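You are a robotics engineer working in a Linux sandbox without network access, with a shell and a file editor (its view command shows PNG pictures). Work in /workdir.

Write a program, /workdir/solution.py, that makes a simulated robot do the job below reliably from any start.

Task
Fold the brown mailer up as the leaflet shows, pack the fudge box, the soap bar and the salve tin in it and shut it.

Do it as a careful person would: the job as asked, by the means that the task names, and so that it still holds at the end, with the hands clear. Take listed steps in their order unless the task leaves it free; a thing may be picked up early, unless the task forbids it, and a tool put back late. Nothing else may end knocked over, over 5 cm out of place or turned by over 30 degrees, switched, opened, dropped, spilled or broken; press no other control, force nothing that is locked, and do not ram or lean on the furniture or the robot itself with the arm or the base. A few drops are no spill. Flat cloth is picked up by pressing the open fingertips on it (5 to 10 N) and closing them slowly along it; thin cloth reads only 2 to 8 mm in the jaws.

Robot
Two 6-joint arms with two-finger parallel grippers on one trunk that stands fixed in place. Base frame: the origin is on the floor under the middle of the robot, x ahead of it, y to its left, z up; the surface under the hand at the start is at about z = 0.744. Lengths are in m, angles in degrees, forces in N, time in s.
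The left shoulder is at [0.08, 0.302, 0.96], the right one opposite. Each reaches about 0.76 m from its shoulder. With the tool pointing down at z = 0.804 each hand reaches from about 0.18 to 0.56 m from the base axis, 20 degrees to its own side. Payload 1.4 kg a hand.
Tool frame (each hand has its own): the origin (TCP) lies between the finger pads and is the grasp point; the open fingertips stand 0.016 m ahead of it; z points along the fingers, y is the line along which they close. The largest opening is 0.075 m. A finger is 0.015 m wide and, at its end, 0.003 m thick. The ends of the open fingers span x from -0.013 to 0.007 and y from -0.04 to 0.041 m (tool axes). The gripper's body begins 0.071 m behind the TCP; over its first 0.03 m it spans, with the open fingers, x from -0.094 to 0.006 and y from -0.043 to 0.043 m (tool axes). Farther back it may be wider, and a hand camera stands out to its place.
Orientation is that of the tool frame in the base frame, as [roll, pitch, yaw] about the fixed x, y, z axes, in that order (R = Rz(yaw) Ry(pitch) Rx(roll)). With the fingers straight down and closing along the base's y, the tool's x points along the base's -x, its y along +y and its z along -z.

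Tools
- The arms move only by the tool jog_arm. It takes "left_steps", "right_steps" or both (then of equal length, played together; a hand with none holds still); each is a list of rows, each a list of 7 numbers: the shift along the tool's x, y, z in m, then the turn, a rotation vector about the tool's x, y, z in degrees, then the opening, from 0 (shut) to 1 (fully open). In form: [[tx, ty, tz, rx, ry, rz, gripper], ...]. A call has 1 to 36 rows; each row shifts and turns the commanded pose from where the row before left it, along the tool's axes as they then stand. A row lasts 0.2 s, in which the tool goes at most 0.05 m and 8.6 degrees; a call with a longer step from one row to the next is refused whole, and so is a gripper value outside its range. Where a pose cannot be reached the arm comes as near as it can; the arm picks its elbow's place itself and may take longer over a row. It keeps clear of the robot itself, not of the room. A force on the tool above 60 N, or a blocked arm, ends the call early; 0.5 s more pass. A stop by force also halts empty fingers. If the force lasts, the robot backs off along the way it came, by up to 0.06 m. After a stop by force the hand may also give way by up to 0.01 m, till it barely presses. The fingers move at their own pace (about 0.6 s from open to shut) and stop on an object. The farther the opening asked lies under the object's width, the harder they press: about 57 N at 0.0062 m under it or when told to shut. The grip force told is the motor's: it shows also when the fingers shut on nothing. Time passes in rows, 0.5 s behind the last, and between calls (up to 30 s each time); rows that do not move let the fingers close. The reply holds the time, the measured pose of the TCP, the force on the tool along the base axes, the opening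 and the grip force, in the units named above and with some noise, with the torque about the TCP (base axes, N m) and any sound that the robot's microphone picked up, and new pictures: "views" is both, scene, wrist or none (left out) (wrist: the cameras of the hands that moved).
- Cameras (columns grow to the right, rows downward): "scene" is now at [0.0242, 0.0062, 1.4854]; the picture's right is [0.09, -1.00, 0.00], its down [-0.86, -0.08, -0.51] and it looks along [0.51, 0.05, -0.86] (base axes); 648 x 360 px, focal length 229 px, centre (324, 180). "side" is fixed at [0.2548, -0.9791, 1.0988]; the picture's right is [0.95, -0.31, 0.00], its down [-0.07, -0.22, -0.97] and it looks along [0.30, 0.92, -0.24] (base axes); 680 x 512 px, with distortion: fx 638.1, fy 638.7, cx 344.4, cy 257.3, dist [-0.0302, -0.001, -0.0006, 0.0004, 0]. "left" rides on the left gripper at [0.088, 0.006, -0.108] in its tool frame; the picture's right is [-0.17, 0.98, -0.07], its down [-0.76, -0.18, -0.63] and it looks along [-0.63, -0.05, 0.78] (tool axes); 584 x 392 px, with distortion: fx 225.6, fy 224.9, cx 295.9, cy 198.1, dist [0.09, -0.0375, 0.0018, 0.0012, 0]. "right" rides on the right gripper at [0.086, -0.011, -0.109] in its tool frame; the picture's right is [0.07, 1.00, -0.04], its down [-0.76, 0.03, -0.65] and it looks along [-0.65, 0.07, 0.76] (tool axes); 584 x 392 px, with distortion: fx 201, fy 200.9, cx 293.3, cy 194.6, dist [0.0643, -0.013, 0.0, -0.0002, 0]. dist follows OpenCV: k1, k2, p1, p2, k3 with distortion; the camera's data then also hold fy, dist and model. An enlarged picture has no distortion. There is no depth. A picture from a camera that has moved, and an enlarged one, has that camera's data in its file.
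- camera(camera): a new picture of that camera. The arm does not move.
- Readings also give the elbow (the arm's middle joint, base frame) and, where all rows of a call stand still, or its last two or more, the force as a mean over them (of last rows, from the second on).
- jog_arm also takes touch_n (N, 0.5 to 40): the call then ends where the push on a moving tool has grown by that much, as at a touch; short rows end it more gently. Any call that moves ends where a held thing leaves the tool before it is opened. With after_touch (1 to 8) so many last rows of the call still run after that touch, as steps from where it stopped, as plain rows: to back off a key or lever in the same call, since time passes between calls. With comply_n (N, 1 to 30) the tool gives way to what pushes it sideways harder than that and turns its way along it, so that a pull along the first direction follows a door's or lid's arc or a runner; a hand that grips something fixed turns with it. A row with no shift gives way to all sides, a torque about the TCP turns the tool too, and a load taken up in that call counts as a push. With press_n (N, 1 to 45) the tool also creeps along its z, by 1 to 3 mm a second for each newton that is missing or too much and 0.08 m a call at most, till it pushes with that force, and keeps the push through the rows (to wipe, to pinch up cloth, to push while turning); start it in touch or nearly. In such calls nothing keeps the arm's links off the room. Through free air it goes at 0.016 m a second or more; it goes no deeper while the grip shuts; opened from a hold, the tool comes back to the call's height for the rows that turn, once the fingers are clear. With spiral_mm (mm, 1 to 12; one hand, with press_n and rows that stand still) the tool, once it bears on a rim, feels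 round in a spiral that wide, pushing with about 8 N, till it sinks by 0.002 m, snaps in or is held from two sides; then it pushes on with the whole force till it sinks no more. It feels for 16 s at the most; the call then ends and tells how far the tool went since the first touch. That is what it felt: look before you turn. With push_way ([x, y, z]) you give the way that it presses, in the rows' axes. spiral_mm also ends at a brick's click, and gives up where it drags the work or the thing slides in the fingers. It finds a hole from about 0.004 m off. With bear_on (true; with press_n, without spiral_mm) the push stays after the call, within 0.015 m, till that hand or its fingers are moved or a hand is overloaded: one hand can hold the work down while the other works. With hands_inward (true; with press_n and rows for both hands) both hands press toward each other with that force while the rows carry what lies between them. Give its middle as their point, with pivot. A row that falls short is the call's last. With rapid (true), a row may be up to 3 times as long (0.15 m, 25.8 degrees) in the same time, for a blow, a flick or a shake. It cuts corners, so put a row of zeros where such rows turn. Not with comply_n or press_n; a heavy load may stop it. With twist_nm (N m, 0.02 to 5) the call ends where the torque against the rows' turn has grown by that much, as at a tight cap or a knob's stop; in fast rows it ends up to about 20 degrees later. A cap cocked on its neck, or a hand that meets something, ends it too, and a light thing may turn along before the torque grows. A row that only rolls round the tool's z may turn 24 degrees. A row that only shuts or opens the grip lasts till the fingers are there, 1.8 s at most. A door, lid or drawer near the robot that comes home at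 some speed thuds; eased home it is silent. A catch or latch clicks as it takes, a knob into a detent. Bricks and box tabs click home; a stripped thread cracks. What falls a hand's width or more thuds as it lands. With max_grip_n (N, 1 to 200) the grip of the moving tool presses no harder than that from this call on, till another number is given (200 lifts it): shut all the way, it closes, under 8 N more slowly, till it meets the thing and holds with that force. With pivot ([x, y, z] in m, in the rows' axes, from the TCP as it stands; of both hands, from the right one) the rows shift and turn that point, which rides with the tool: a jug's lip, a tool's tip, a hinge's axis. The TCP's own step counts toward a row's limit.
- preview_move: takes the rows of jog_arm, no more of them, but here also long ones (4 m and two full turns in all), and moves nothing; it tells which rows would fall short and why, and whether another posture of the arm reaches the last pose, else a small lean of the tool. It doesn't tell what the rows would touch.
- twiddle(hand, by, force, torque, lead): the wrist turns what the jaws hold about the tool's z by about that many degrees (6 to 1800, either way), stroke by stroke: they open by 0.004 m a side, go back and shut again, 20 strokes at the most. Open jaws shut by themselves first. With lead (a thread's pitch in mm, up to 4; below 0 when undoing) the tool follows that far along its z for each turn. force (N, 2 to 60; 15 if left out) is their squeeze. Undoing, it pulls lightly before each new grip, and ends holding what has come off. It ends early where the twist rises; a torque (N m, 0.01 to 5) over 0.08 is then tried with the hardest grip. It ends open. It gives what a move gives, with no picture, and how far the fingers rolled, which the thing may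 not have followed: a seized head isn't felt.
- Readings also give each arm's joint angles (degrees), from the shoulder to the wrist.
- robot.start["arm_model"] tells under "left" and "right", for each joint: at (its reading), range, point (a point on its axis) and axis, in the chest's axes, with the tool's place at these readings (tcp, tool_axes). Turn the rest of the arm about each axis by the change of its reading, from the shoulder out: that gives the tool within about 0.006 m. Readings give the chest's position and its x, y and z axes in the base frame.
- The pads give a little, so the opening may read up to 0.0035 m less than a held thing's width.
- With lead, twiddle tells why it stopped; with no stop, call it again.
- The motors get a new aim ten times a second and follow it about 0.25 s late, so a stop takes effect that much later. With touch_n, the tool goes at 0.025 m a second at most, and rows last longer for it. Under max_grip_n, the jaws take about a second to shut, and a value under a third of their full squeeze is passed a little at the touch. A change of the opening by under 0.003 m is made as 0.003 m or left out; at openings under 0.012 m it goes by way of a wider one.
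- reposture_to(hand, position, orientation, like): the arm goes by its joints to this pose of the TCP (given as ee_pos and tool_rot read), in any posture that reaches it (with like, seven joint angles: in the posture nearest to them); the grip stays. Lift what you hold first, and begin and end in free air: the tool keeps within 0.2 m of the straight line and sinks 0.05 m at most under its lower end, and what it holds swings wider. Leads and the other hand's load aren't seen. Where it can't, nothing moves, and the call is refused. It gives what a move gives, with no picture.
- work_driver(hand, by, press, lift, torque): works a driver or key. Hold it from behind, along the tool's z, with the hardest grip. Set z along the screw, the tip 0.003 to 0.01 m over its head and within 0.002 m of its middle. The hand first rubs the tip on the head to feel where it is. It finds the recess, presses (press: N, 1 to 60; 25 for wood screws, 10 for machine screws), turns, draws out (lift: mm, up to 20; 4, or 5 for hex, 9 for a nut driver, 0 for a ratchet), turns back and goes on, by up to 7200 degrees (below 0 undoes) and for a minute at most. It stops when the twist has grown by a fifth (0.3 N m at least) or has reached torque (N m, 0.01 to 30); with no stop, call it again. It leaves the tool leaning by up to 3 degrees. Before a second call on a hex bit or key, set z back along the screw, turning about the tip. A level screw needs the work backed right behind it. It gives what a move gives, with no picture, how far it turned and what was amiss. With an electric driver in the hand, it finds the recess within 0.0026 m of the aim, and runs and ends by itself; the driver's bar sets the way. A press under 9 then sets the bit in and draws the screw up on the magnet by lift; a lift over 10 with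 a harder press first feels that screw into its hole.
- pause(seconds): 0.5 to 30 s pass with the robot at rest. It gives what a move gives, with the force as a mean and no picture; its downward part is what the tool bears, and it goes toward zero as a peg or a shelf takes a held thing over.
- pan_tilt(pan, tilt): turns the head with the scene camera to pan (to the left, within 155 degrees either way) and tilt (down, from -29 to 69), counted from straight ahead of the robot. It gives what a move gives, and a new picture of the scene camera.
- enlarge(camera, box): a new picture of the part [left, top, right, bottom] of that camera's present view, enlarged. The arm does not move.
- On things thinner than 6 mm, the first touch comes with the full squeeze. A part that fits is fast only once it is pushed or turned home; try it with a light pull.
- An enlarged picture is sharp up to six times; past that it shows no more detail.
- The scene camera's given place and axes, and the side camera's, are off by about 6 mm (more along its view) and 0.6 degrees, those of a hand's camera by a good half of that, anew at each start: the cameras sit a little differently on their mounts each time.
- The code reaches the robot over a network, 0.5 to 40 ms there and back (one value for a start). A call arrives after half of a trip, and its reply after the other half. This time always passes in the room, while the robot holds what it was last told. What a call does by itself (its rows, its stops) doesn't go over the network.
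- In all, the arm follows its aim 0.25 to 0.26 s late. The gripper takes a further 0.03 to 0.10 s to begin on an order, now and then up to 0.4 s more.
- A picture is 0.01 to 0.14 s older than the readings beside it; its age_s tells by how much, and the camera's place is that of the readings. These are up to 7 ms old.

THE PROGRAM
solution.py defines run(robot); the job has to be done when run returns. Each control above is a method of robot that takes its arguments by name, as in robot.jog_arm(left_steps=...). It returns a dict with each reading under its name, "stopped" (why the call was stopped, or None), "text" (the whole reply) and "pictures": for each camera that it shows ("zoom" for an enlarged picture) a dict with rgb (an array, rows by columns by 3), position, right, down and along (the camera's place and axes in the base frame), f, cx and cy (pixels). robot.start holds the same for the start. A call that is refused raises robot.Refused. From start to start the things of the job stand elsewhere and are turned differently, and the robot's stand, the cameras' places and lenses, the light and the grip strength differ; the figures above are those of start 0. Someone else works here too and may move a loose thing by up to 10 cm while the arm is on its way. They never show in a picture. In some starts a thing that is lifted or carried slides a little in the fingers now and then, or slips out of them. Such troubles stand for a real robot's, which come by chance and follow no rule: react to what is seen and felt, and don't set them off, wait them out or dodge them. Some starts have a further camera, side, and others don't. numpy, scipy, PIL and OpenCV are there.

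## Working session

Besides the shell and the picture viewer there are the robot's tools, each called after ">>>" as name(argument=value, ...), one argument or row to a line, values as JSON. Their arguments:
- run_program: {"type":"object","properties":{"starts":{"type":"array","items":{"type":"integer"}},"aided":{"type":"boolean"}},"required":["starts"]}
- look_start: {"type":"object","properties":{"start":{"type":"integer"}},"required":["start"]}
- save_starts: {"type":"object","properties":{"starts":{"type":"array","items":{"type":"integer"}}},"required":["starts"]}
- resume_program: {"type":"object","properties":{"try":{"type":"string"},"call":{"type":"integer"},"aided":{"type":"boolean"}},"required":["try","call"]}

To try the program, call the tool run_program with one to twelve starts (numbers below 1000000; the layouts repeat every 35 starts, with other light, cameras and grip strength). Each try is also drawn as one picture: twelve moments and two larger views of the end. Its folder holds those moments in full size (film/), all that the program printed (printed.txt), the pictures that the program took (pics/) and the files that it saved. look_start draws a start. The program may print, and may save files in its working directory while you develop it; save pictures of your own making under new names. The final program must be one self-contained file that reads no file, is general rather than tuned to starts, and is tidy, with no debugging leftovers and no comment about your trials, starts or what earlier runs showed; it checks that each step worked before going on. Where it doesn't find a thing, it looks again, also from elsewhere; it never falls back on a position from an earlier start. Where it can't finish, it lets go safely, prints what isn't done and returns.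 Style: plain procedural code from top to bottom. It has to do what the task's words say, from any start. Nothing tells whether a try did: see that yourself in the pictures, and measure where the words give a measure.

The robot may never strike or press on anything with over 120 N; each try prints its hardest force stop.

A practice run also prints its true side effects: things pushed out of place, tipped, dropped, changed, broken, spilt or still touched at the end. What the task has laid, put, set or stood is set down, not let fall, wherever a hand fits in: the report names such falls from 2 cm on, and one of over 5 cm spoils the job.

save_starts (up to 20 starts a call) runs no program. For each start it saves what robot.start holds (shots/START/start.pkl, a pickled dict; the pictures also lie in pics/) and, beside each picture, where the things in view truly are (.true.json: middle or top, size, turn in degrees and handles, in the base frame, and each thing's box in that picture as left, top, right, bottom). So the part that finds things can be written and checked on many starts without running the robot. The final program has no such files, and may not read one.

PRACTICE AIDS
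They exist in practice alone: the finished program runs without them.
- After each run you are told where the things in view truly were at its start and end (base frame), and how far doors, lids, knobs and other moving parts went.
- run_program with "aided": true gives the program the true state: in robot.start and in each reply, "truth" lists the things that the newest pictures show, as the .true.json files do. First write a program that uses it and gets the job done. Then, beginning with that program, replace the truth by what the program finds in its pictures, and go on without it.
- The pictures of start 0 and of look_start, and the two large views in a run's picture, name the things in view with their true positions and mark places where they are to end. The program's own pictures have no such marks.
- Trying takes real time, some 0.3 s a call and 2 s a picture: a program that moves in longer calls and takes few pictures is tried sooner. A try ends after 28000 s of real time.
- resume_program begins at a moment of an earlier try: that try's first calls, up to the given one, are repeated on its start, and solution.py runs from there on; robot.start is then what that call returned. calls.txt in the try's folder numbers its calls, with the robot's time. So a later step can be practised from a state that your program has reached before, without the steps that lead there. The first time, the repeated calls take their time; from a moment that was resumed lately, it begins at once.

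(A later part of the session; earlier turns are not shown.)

```bash
cd /workdir && ls && cat src/a_base.py
```

```text
dev
pics
runs
shots
solution.py
src
start0
"""Fold the brown mailer, pack the fudge box, the soap bar and the salve tin in it, and shut it.

Poses are 4 x 4 matrices in metres. Places on the mailer are given in millimetres in its own frame: the origin
lies on the table under the middle of its floor, y points to the lid and z up.
"""
import cv2
import numpy as np
from scipy.optimize import least_squares
from scipy.spatial.transform import Rotation

X, Y, Z = np.eye(3)
HANDS = ('left', 'right')
SIDE = {'left': 1.0, 'right': -1.0}
OTHER = {'left': 'right', 'right': 'left'}
state = {}


# ---------------------------------------------------------------- geometry

def mm(*values):
    return np.array(values, float) / 1000


def unit(v):
    v = np.asarray(v, float)
    return v / np.linalg.norm(v, axis=-1, keepdims=True)


def sin(degrees):
    return np.sin(np.radians(degrees))


def cos(degrees):
    return np.cos(np.radians(degrees))


def wrap(degrees):
    return (degrees + 180) % 360 - 180


def heading(v):
    return np.degrees(np.arctan2(v[1], v[0]))


def turn(axis, degrees):
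    return cv2.Rodrigues(unit(axis) * np.radians(degrees))[0]


def pose(place=(0, 0, 0), axes=np.eye(3)):
    T = np.eye(4)
    T[:3, :3], T[:3, 3] = axes, place
    return T


def nudge(v):
    """The pose made of a shift and a rotation vector."""
    return pose(v[:3], cv2.Rodrigues(np.array(v[3:], float))[0])


def inverse(T):
    return pose(-T[:3, :3].T @ T[:3, 3], T[:3, :3].T)


def carry(T, points):
    return np.asarray(points, float) @ T[:3, :3].T + T[:3, 3]


def about(point, axis, degrees):
    R = turn(axis, degrees)
    return pose(point - R @ point, R)


def axes(z, x=None, y=None):
    """Axes with the given z, and x or y as near as may be to the given one."""
    z = unit(z)
    x = np.cross(y, z) if x is None else np.asarray(x, float)
    x = unit(x - z * (z @ x))
    return np.c_[x, np.cross(z, x), z]


def offset(A, B):
    """The shift and the rotation vector that lead from pose A to pose B."""
    return B[:3, 3] - A[:3, 3], Rotation.from_matrix(B[:3, :3] @ A[:3, :3].T).as_rotvec()


def between(A, B, share):
    shift, spin = offset(A, B)
    return pose(A[:3, 3] + share * shift, cv2.Rodrigues(share * spin)[0] @ A[:3, :3])


def require(condition, trouble):
    if not condition:
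        raise RuntimeError(trouble)


# ---------------------------------------------------------------- the arms

LOWEST = np.array([-148, -88, 20, -88, 2, -118.0])
HIGHEST = np.array([173, 118, 175, 88, 178, 118.0])
STIFFNESS = np.array([80, 80, 80, 10, 10, 10.0])    # of the joints' servos, N m / rad
FLEX = 0.08                                         # what the links give, as a share of what the servos give
STICTION = np.array([0.2, 0.4, 0.3, 0.27, 0.23, 0.24])
TIP = mm(-3, 0, 16)
HAND_CORNERS = mm(*[(x, s * y, z) for s in (-1, 1) for x, y, z in (
    (-10, 40, 16), (4, 40, 16), (-100, 45, -46), (-94, 48, -87), (6, 48, -57), (108, 25, -115), (80, 25, -92))])


def links(hand, q):
    """The frames of the six joints and of the tool."""
    s = SIDE[hand]
    T, frames = np.eye(4), []
    for place, axis, angle in (((0.06, 0.3 * s, 0.96), Z, -s * q[0]), ((0.02, 0, 0), Y, q[1]),
                               ((0, 0, 0.264), Y, q[2] - 90), ((0.245, 0, 0.06), Y, q[3] - 90),
                               ((0, 0, -0.074), X, s * (q[4] - 90)), ((0, 0, 0), Z, s * q[5]),
                               ((-0.044, 0, -0.1663), Y, 180)):
        T = T @ pose(place, turn(axis, angle))
        frames.append(T)
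    return frames


def joint_angles(hand, T):
    """The joint angles of an ideal arm for a tool pose; a pose that is too far gives a straight elbow."""
    s = SIDE[hand]
    x, z = T[:3, 0], T[:3, 2]
    wrist = T[:3, 3] - 0.1663 * z - 0.044 * x - (0.06, 0.3 * s, 0.96)
    out = unit(wrist * (1, 1, 0))
    across = np.cross(Z, out)
    link = unit(z - across * (across @ z))
    end = wrist - 0.074 * link - 0.02 * out
    upper, fore = 0.264, np.hypot(0.245, 0.06)
    bend = np.arccos(np.clip((end @ end - upper ** 2 - fore ** 2) / (2 * upper * fore), -1, 1))
    shoulder = np.arctan2(end @ out, end[2]) - np.arctan2(fore * np.sin(bend), upper + fore * np.cos(bend))
    elbow = bend + np.arctan2(0.06, 0.245)
    pitch = np.arctan2(link @ out, link[2]) - shoulder - elbow
    unrolled = np.cross(across, link)
    roll = -s * np.arctan2(np.cross(unrolled, x) @ z, unrolled @ x)
    return wrap(np.degrees([-s * np.arctan2(out[1], out[0]), shoulder, elbow, pitch,
                            np.pi / 2 + s * np.arcsin(across @ z), roll]))


def torques(hand, frames, point, force):
    """The joint torques that a force at a point on the hand makes."""
    s = SIDE[hand]
    spindles = [F[:3, :3] @ a for F, a in zip(frames, (-s * Z, Y, Y, Y, s * X, s * Z))]
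    levers = [point - F[:3, 3] for F in frames[:6]]
    return (np.cross(levers, force) * spindles).sum(1)


def sag(hand, q):
    frames = links(hand, q)
    return FLEX * np.degrees(torques(hand, frames, carry(frames[5], mm(0, 0, -25)), -14 * Z) / STIFFNESS)


def true_pose(hand, q, arm):
    """Where the tool is when the joints read q, given the arm's calibration."""
    return arm['base'] @ links(hand, q + arm['zeros'] + sag(hand, q))[-1]


def true_angles(hand, T):
    return joint_angles(hand, inverse(state[hand]['base']) @ T)


def leeway(hand, T):
    """The room that a tool pose leaves: degrees to the nearest joint limit, or mm to the robot's own stand."""
    q = true_angles(hand, T) - state[hand]['zeros']
    frames = links(hand, q)
    balls = np.r_[carry(frames[-1], mm((0, 0, 0), (88, 0, -108), (-44, 0, -75), (-44, 0, -166))), [frames[3][:3, 3]]]
    clear = 1000 * np.linalg.norm(np.maximum(balls[:, ::2] - (0.145, 0.825), 0), axis=1) - (35, 42, 62, 62, 35)
    return min((q - LOWEST).min(), (HIGHEST - q).min(), clear.min())


def read_pose(hand):
    reply = state['reply']
    return pose(reply[hand + '_ee_pos'], Rotation.from_euler('xyz', reply[hand + '_tool_rot'], True).as_matrix())


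def tool_pose(hand):
    return true_pose(hand, joint_angles(hand, read_pose(hand)), state[hand])


def opening(hand):
    return state['reply'][hand + '_opening']


def tool_at(point, R, part=TIP):
    """The tool pose with axes R that puts a part of the hand on a point."""
    return pose(point - R @ part, R)


# ---------------------------------------------------------------- moving

def call(name, **arguments):
    reply = getattr(state['robot'], name)(**arguments)
    if 'left_ee_pos' in reply:
        state['reply'] = reply
    return reply


def stop(T, gap=None, force=(0, 0, 0), part=TIP):
    """A point of a path: the tool pose, the opening in mm, and the force that a part of the hand exerts there."""
    return {'pose': T, 'gap': gap, 'force': np.array(force, float), 'part': part}


def next_row(hand, aim):
    """The jog row to an aim. It leads the soft joints by what their friction and the wanted force take."""
    arm = state[hand]
    q = true_angles(hand, aim['pose'])
    arm['lead'] = np.clip(arm['lead'] + 2 * (q - true_angles(hand, arm['aim']['pose'])), -STICTION, STICTION)
    frames = links(hand, q)
    load = torques(hand, frames, carry(frames[-1], aim['part']), aim['force'])
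    q = q - arm['zeros'] - sag(hand, q) + arm['lead'] + (1 + FLEX) * np.degrees(load / STIFFNESS)
    order = links(hand, np.clip(q, LOWEST + 0.5, HIGHEST - 0.5))[-1]
    shift, spin = offset(np.eye(4), inverse(arm['order']) @ order)
    arm['order'], arm['aim'] = order, aim
    return [float(v) for v in (*shift, *np.degrees(spin), np.clip(aim['gap'] / 75, 0, 1))]


def move(paths, speed=0.2, spin=40, wait=0, **options):
    """Take one or both hands through their stops, in step. Returns False if the robot ended the move early."""
    aims = {hand: [state[hand]['aim']] for hand in paths}
    for i in range(max(len(path) for path in paths.values())):
        legs = {hand: (aims[hand][-1], path[min(i, len(path) - 1)]) for hand, path in paths.items()}
        seconds = 0.2
        for a, b in legs.values():
            far, wide = np.linalg.norm(offset(a['pose'], b['pose']), axis=1)
            seconds = max(seconds, far / speed, np.degrees(wide) / spin, np.linalg.norm(b['force'] - a['force']) / 30)
        count = int(np.ceil(seconds / 0.2 - 0.05))
        for hand, (a, b) in legs.items():
            gap = a['gap'] if b['gap'] is None else b['gap']
            for u in np.arange(1, count + 1) / count:
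                aims[hand].append(stop(between(a['pose'], b['pose'], u), a['gap'] + u * (gap - a['gap']),
                                       a['force'] + u * (b['force'] - a['force']),
                                       b['part'] if b['force'].any() else a['part']))
    aims = {hand: path[1:] + path[-1:] * round(wait / 0.2) for hand, path in aims.items()}
    for i in range(0, len(aims[next(iter(aims))]), 36):
        rows = {hand + '_steps': [next_row(hand, aim) for aim in path[i:i + 36]] for hand, path in aims.items()}
        steps = np.concatenate(list(rows.values()))
        rapid = np.linalg.norm(steps[:, :3], axis=1).max() > 0.049 or np.linalg.norm(steps[:, 3:6], axis=1).max() > 8.5
        reply = call('jog_arm', **rows, **options, **({'rapid': True} if rapid else {}))
        if reply['stopped'] or 'out of reach' in reply['text']:
            for hand in paths:
                state[hand].update(order=read_pose(hand), aim=stop(tool_pose(hand), 1000 * opening(hand)))
            return False
    return True


def swing(hand, T, floor, gap=None, start=None):
    """Stops along the joints' direct way to a pose, raised where the hand would come below a height."""
    start = state[hand]['aim']['pose'] if start is None else start
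    a, b = true_angles(hand, start), true_angles(hand, T)
    path = []
    for u in np.linspace(0, 1, 2 + int(np.abs(b - a).max() / 14))[1:-1]:
        P = state[hand]['base'] @ links(hand, a + u * (b - a))[-1]
        path.append(stop(pose(Z * max(0, floor - carry(P, HAND_CORNERS)[:, 2].min())) @ P, gap))
    return path + [stop(T, gap)]


def park():
    """Both arms swing out of the scene camera's view."""
    move({hand: swing(hand, state[hand]['base'] @ links(hand, [-65, 5, 85, 75, 90, 0])[-1], 0.9, 75)
          for hand in HANDS}, speed=0.5, spin=100)


def take_over(robot):
    state.clear()
    state.update(robot=robot, reply=robot.start)
    for hand in HANDS:
        T = read_pose(hand)
        state[hand] = {'base': np.eye(4), 'zeros': np.zeros(6), 'mount': np.eye(4), 'lead': np.zeros(6),
                       'order': T, 'aim': stop(T, 1000 * opening(hand))}
        call('reposture_to', hand=hand, position=state['reply'][hand + '_ee_pos'],
             orientation=state['reply'][hand + '_tool_rot'], like=state['reply'][hand + '_joint angles'])
```

```bash
cd /workdir && cat src/b_model.py
```

```text
# ---------------------------------------------------------------- the mailer

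CARD = 0.003
ACROSS = {'left': -1.0, 'right': 1.0}
ALONG = {'front': -1.0, 'back': 1.0}


def cut_panels():
    """The die-cut: for each panel its parent, a point of its crease, the way it points and its outline."""
    def both(half):
        return half + [(-x, y) for x, y in half[::-1]]

    panels = {
        'floor': (None, (0, 0), Y, both([(98.3, -59), (98.3, 59)])),
        'front wall': ('floor', (0, -59), -Y, both([(95.3, -123.6), (95.3, -59)])),
        'back wall': ('floor', (0, 59), Y, both([(95.3, 59), (95.3, 124)])),
        'lid': ('back wall', (0, 124), Y, both([(87.3, 124), (87.3, 238.6)])),
        'tuck': ('lid', (0, 238.6), Y, both([(82.5, 238.6), (82.5, 277.6), (79.6, 286.4), (72.2, 293.8), (63.4, 296.7)])),
    }
    for side, s in ACROSS.items():
        ear = [(95.3, 62.3), (146, 62.3), (150, 66.3), (150, 106), (125, 119.5), (95.3, 121.7)]
        for name, parent, crease, outline in (
                ('front ear', 'front wall', 95.3, [(x, -y) for x, y in ear[::-1]]),
                ('back ear', 'back wall', 95.3, ear),
                ('outer wall', 'floor', 98.3, [(98.3, -60.3), (163.3, -60.3), (163.3, 60.3), (98.3, 60.3)]),
                ('wall top', side + ' outer wall', 163.3, [(163.3, -56), (170.2, -56), (170.2, 56), (163.3, 56)]),
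                ('inner wall', side + ' wall top', 170.2, [(170.2, -55.7), (233, -53), (233, 53), (170.2, 55.7)]),
                ('front tab', side + ' inner wall', 233, [(233, -41.5), (236, -41.5), (236, -20.5), (233, -20.5)]),
                ('back tab', side + ' inner wall', 233, [(233, 20.5), (236, 20.5), (236, 41.5), (233, 41.5)]),
                ('wing', 'lid', 87.3, [(87.3, 126.5), (95, 128), (105, 132), (115, 139), (125, 149), (135, 162),
                                       (143, 175), (143, 211.5), (87.3, 231.3)])):
            panels[side + ' ' + name] = (parent, (s * crease, 0), s * X, [(s * x, y) for x, y in outline][::int(s)])
    return {name: {'parent': parent, 'crease': mm(*crease, 1.5), 'axis': np.cross(way, Z),
                   'outline': mm(*[(x, y, 1.5) for x, y in outline])}
            for name, (parent, crease, way, outline) in panels.items()}


PANELS = cut_panels()


def within(name, points, margin=0.0):
    """Which points of the flat blank's plane lie in a panel."""
    corners = PANELS[name]['outline']
    outward = unit(np.cross(np.roll(corners, -1, 0) - corners, Z))
    return (points @ outward.T - (corners * outward).sum(1) < margin).all(-1)


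def cut_edges():
    """Points along the cut edges of the flat blank, their outward directions and their panels."""
    points, outward, owners = [], [], []
    for name, panel in PANELS.items():
        for a, b in zip(panel['outline'], np.roll(panel['outline'], -1, 0)):
            count = int(np.linalg.norm(b - a) / 0.005)
            points += [a + (b - a) * (i + 0.5) / count for i in range(count)]
            outward += [unit(np.cross(b - a, Z))] * count
            owners += [name] * count
    points, outward, owners = np.array(points), np.array(outward), np.array(owners)
    crease = np.any([within(name, points + 0.001 * outward) for name in PANELS], 0)
    notch = np.linalg.norm(points - mm(0, -123.6, 1.5), axis=1) < 0.012
    return points[~crease & ~notch], outward[~crease & ~notch], owners[~crease & ~notch]


EDGE_POINTS, EDGE_OUTWARD, EDGE_OWNERS = cut_edges()


def panel_poses(place, folds):
    """For each panel, the pose that carries it from the flat blank to where it is now."""
    poses = {None: place}
    for name, panel in PANELS.items():
        poses[name] = poses[panel['parent']]
        if folds.get(name):
            poses[name] = poses[name] @ about(panel['crease'], panel['axis'], folds[name])
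    return poses


# ---------------------------------------------------------------- seeing

def camera_pose(picture):
    return pose(picture['position'], axes(picture['along'], x=picture['right']))


def pixels(picture, camera, points):
    seen = carry(inverse(camera), points)
    x, y = seen[..., 0] / np.maximum(seen[..., 2], 0.001), seen[..., 1] / np.maximum(seen[..., 2], 0.001)
    if picture.get('dist') is not None:
        k1, k2, p1, p2, k3 = picture['dist']
        x, y = np.clip(x, -5, 5), np.clip(y, -5, 5)
        r = np.minimum(x * x + y * y, 3)
        x, y = x * k + 2 * p1 * x * y + p2 * (r + 2 * x * x), y * k + p1 * (r + 2 * y * y) + 2 * p2 * x * y
    return np.stack([picture['f'] * x + picture['cx'], picture.get('fy', picture['f']) * y + picture['cy']], -1)


def colours_at(picture, places):
    return cv2.remap(picture['rgb'].astype(np.float32), places.astype(np.float32), None, cv2.INTER_LINEAR)


def warmth(rgb):
    """Above 0 on the brown card, below 0 on the blue table."""
    return (rgb[..., 0] - rgb[..., 2]) / (rgb[..., 0] + rgb[..., 2] + 10)


def table_grid(cell):
    x, y = np.meshgrid(np.arange(0, 1.1, cell), np.arange(-0.9, 0.9, cell), indexing='ij')
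    return np.stack([x, y, np.full(x.shape, state['table'])], -1)


def scene_picture():
    state['scene'] = call('camera', camera='scene')['pictures']['scene']
    return state['scene'], camera_pose(state['scene']) @ state['head']


def close_up(point, radius):
    """An enlarged scene picture of the ball round a point, and its camera's true pose."""
    scene = state['scene']
    camera = camera_pose(scene) @ state['head']
    size = np.array(scene['rgb'].shape[1::-1])
    half = size * np.clip(scene['f'] * radius / carry(inverse(camera), point)[2] / size[1], 1 / 12, 1 / 2)
    middle = np.clip(pixels(scene, camera, point), half, size - half)
    box = [int(round(v)) for v in (*(middle - half), *(middle + half))]
    picture = call('enlarge', camera='scene', box=box)['pictures']['zoom']
    return picture, camera @ inverse(camera_pose(scene)) @ camera_pose(picture)


def spot_blank(picture, camera):
    """The flat blank's rough pose, by sliding its shape over a view from above; None if it isn't there."""
    grid = table_grid(0.005)
    view = np.clip(warmth(colours_at(picture, pixels(picture, camera, grid))), -0.15, 0.2)
    x, y = np.meshgrid(np.arange(-56, 57) * 0.005, np.arange(-56, 57) * 0.005, indexing='ij')
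    flat = np.stack([x, y + 0.06, 0 * x], -1)
    shape = np.any([within(name, flat, 0.001) for name in PANELS], 0).astype(np.float32)
    rim = shape - 0.7 * cv2.erode(shape, np.ones((11, 11)))
    ring = cv2.dilate(shape, np.ones((11, 11))) - shape
    best, found = 0.15, None
    for yaw in range(0, 360, 3):
        stencil = cv2.warpAffine(rim / rim.sum() - ring / ring.sum(), cv2.getRotationMatrix2D((56, 56), yaw, 1), x.shape)
        score = cv2.filter2D(view, -1, stencil, borderType=cv2.BORDER_CONSTANT)
        if score.max() > best:
            best = score.max()
            found = pose(grid[np.unravel_index(score.argmax(), score.shape)], turn(Z, yaw)) @ pose(mm(0, -60, 0))
    return found


def blank_outline(picture, camera, place, reach):
    """Points of the flat blank's outline, the way across it in the picture, and where card meets table there."""
    free = ~np.any([within(name, EDGE_POINTS + 0.008 * EDGE_OUTWARD) for name in PANELS], 0)
    points, outward = EDGE_POINTS[free], EDGE_OUTWARD[free]
    camera = inverse(place) @ camera
    points[:, 2] = np.where(((camera[:3, 3] - points) * outward).sum(1) > 0, 0, CARD)
    start = pixels(picture, camera, points)
    across = unit(pixels(picture, camera, points + 0.001 * np.cross(Z, outward)) - start + 1e-9) @ [[0, 1], [-1, 0]]
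    steps = np.arange(-reach - 4, reach + 4.1, 0.5)
    rgb = colours_at(picture, start[:, None] + steps[:, None] * across[:, None])
    means = np.lib.stride_tricks.sliding_window_view(warmth(rgb), 8, 1).mean(2)
    inner, outer = means[:, :-8], means[:, 8:]
    score = np.where((inner > 0.08) & (outer < -0.04), inner - outer, 0)
    good = (score.max(1) > 0) & (unit(points - camera[:3, 3]) @ camera[:3, 2] > cos(54))
    first = score.argmax(1)
    ramp = np.take_along_axis(rgb[..., 0] - rgb[..., 2], first[:, None] + np.arange(16), 1)
    high, low = ramp[:, :3].mean(1, keepdims=True), ramp[:, -3:].mean(1, keepdims=True)
    shift = steps[first + 3] - 0.25 + 0.5 * np.clip((ramp[:, 3:-3] - low) / np.maximum(high - low, 1), 0, 1).sum(1)
    return points[good], across[good], (start + shift[:, None] * across)[good]


def fit_outline(picture, poses, count, reaches):
    """Fit the numbers from which poses() makes the camera's and the flat blank's pose; None if they won't fit."""
    values = np.zeros(count)
    for reach in reaches:
        points, across, found = blank_outline(picture, *poses(values), reach)
        if len(points) < 50:
            return None

        def misses(v):
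            camera, place = poses(v)
            return np.r_[((pixels(picture, camera, carry(place, points)) - found) * across).sum(1), 5 * v]

        fit = least_squares(misses, values, loss='soft_l1', f_scale=max(0.4, reach / 10), x_scale=0.02)
        values = fit.x
    return poses(values) if np.median(np.abs(fit.fun)) < 0.6 else None


def locate_blank():
    """Find the flat blank with the scene camera."""
    for _ in range(3):
        rough = spot_blank(*scene_picture())
        if rough is not None:
            picture, camera = close_up(carry(rough, mm(0, 60, 0)), 0.26)
            fit = fit_outline(picture, lambda v: (camera, rough @ nudge([v[0], v[1], 0, 0, 0, v[2]])), 3, (14, 6, 3))
            if fit is not None:
                state['mailer'] = fit[1]
                return
    require(False, 'the flat mailer cannot be found')


def survey():
    """Find the blank, and from its known shape the table's height and how the scene camera truly sits."""
    state.update(table=0.744, head=np.eye(4), folds={})
    for pan in (0, 20, -20):
        state['scene'] = call('pan_tilt', pan=pan, tilt=60)['pictures']['scene']
        rough = spot_blank(state['scene'], camera_pose(state['scene']))
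        if rough is None:
            continue
        picture, told = close_up(carry(rough, mm(0, 60, 0)), 0.26)
        fit = fit_outline(picture, lambda v: (told, rough @ nudge(v)), 6, (16, 8, 3, 3))
        if fit is not None:
            level = pose(fit[1][:3, 3], axes(Z, x=fit[1][:3, 0]))
            head = camera_pose(state['scene'])
            state.update(mailer=level, table=level[2, 3], head=inverse(head) @ level @ inverse(fit[1]) @ head)
            return
    require(False, 'the flat mailer cannot be found')


# ---------------------------------------------------------------- calibrating the arms on the flat blank

def viewpoints(hand, count):
    """Tool poses that show the blank to the hand camera and differ as much as may be, in a short round."""
    random, poses = np.random.default_rng(0), []
    middle = carry(state['mailer'], mm(0, 60, 0))
    for _ in range(1500):
        pointing = (random.uniform(-0.5, 1.2), -SIDE[hand] * random.uniform(-0.5, 1.4), -1)
        spot = (random.uniform(0.3, 0.52), SIDE[hand] * random.uniform(-0.08, 0.24), 0)
        T = tool_at(spot, axes(pointing, x=(*random.normal(size=2), 0)))
        T[2, 3] += state['table'] + random.uniform(0.08, 0.14) - carry(T, HAND_CORNERS)[:, 2].min()
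        lens, sight = carry(T, mm(90, 0, -110)), T[:3, :3] @ unit((-0.35, 0, 0.9))
        if min(lens[0], carry(T, mm(-44, 0, -160))[0]) > 0.24 and sight[2] < -0.55 and leeway(hand, T) > 8:
            poses.append((np.linalg.norm(lens + sight * (middle[2] - lens[2]) / sight[2] - middle), T))
    poses = [T for _, T in sorted(poses, key=lambda entry: entry[0])[:100]]
    angles = np.array([true_angles(hand, T) * (2, 2, 2, 1, 1, 0.6) for T in poses])
    apart = np.linalg.norm(angles[:, None] - angles, axis=2)
    chosen = [int(angles[:, 5].argmin())]
    while len(chosen) < count:
        chosen.append(int(apart[chosen].min(0).argmax()))
    tour = [chosen.pop(0)]
    while chosen:
        tour.append(chosen.pop(apart[tour[-1], chosen].argmin()))
    return [poses[i] for i in tour]


def fit_arm(hand, sightings):
    """The errors of an arm's base, joint zeros and camera mount that explain where its camera was seen to be."""
    spread = np.array([0.012, 0.008, 0.008] + [0.012] * 3 + [0.1, 1, 1, 3, 2, 3] + [0.003, 0.003, 0.005] + [0.005] * 3)
    foot = pose((0.06, 0.3 * SIDE[hand], 0.96))

    def arm(v):
        v = v * spread
        return {'base': foot @ nudge(v[:6]) @ inverse(foot), 'zeros': v[6:12], 'mount': nudge(v[12:])}

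    def misses(v):
        guess = arm(v)
        gaps = [offset(true_pose(hand, q, guess), camera @ inverse(mount @ guess['mount']))
                for q, mount, camera in sightings]
        return np.r_[(np.array(gaps) / [[0.0006], [0.0025]]).ravel(), v]

    fit = least_squares(misses, least_squares(misses, np.zeros(18), ftol=1e-3).x, loss='soft_l1', f_scale=2, ftol=1e-3)
    require(np.median(np.abs(fit.fun)) < 2.5, f'the {hand} arm cannot be calibrated')
    return arm(fit.x)


def hand_camera(hand):
    """The hand camera's picture in the last reply, and that camera's true pose."""
    picture = state['reply']['pictures'][hand]
    return picture, tool_pose(hand) @ inverse(read_pose(hand)) @ camera_pose(picture) @ state[hand]['mount']


def calibrate(hand):
    """Look at the blank from many sides, and learn from that where the arm truly is."""
    for _ in range(3):
        place, sightings = state['mailer'], []
        for T in viewpoints(hand, 12):
            move({hand: swing(hand, T, state['table'] + 0.08)}, speed=0.4, spin=100, wait=0.4, views='wrist')
            picture = state['reply']['pictures'][hand]
            told = camera_pose(picture)
            fit = fit_outline(picture, lambda v: (told @ nudge(v), place), 6, (45, 30, 15, 6, 3, 3))
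            if fit is not None:
                sightings.append((joint_angles(hand, read_pose(hand)), inverse(read_pose(hand)) @ told, fit[0]))
        park()
        locate_blank()
        if len(sightings) >= 7 and np.linalg.norm(offset(place, state['mailer'])[0]) < 0.002:
            state[hand].update(fit_arm(hand, sightings))
            state[hand]['aim'] = stop(true_pose(hand, joint_angles(hand, state[hand]['order']), state[hand]), 75)
            return
    require(False, f'the {hand} arm cannot be calibrated')
```

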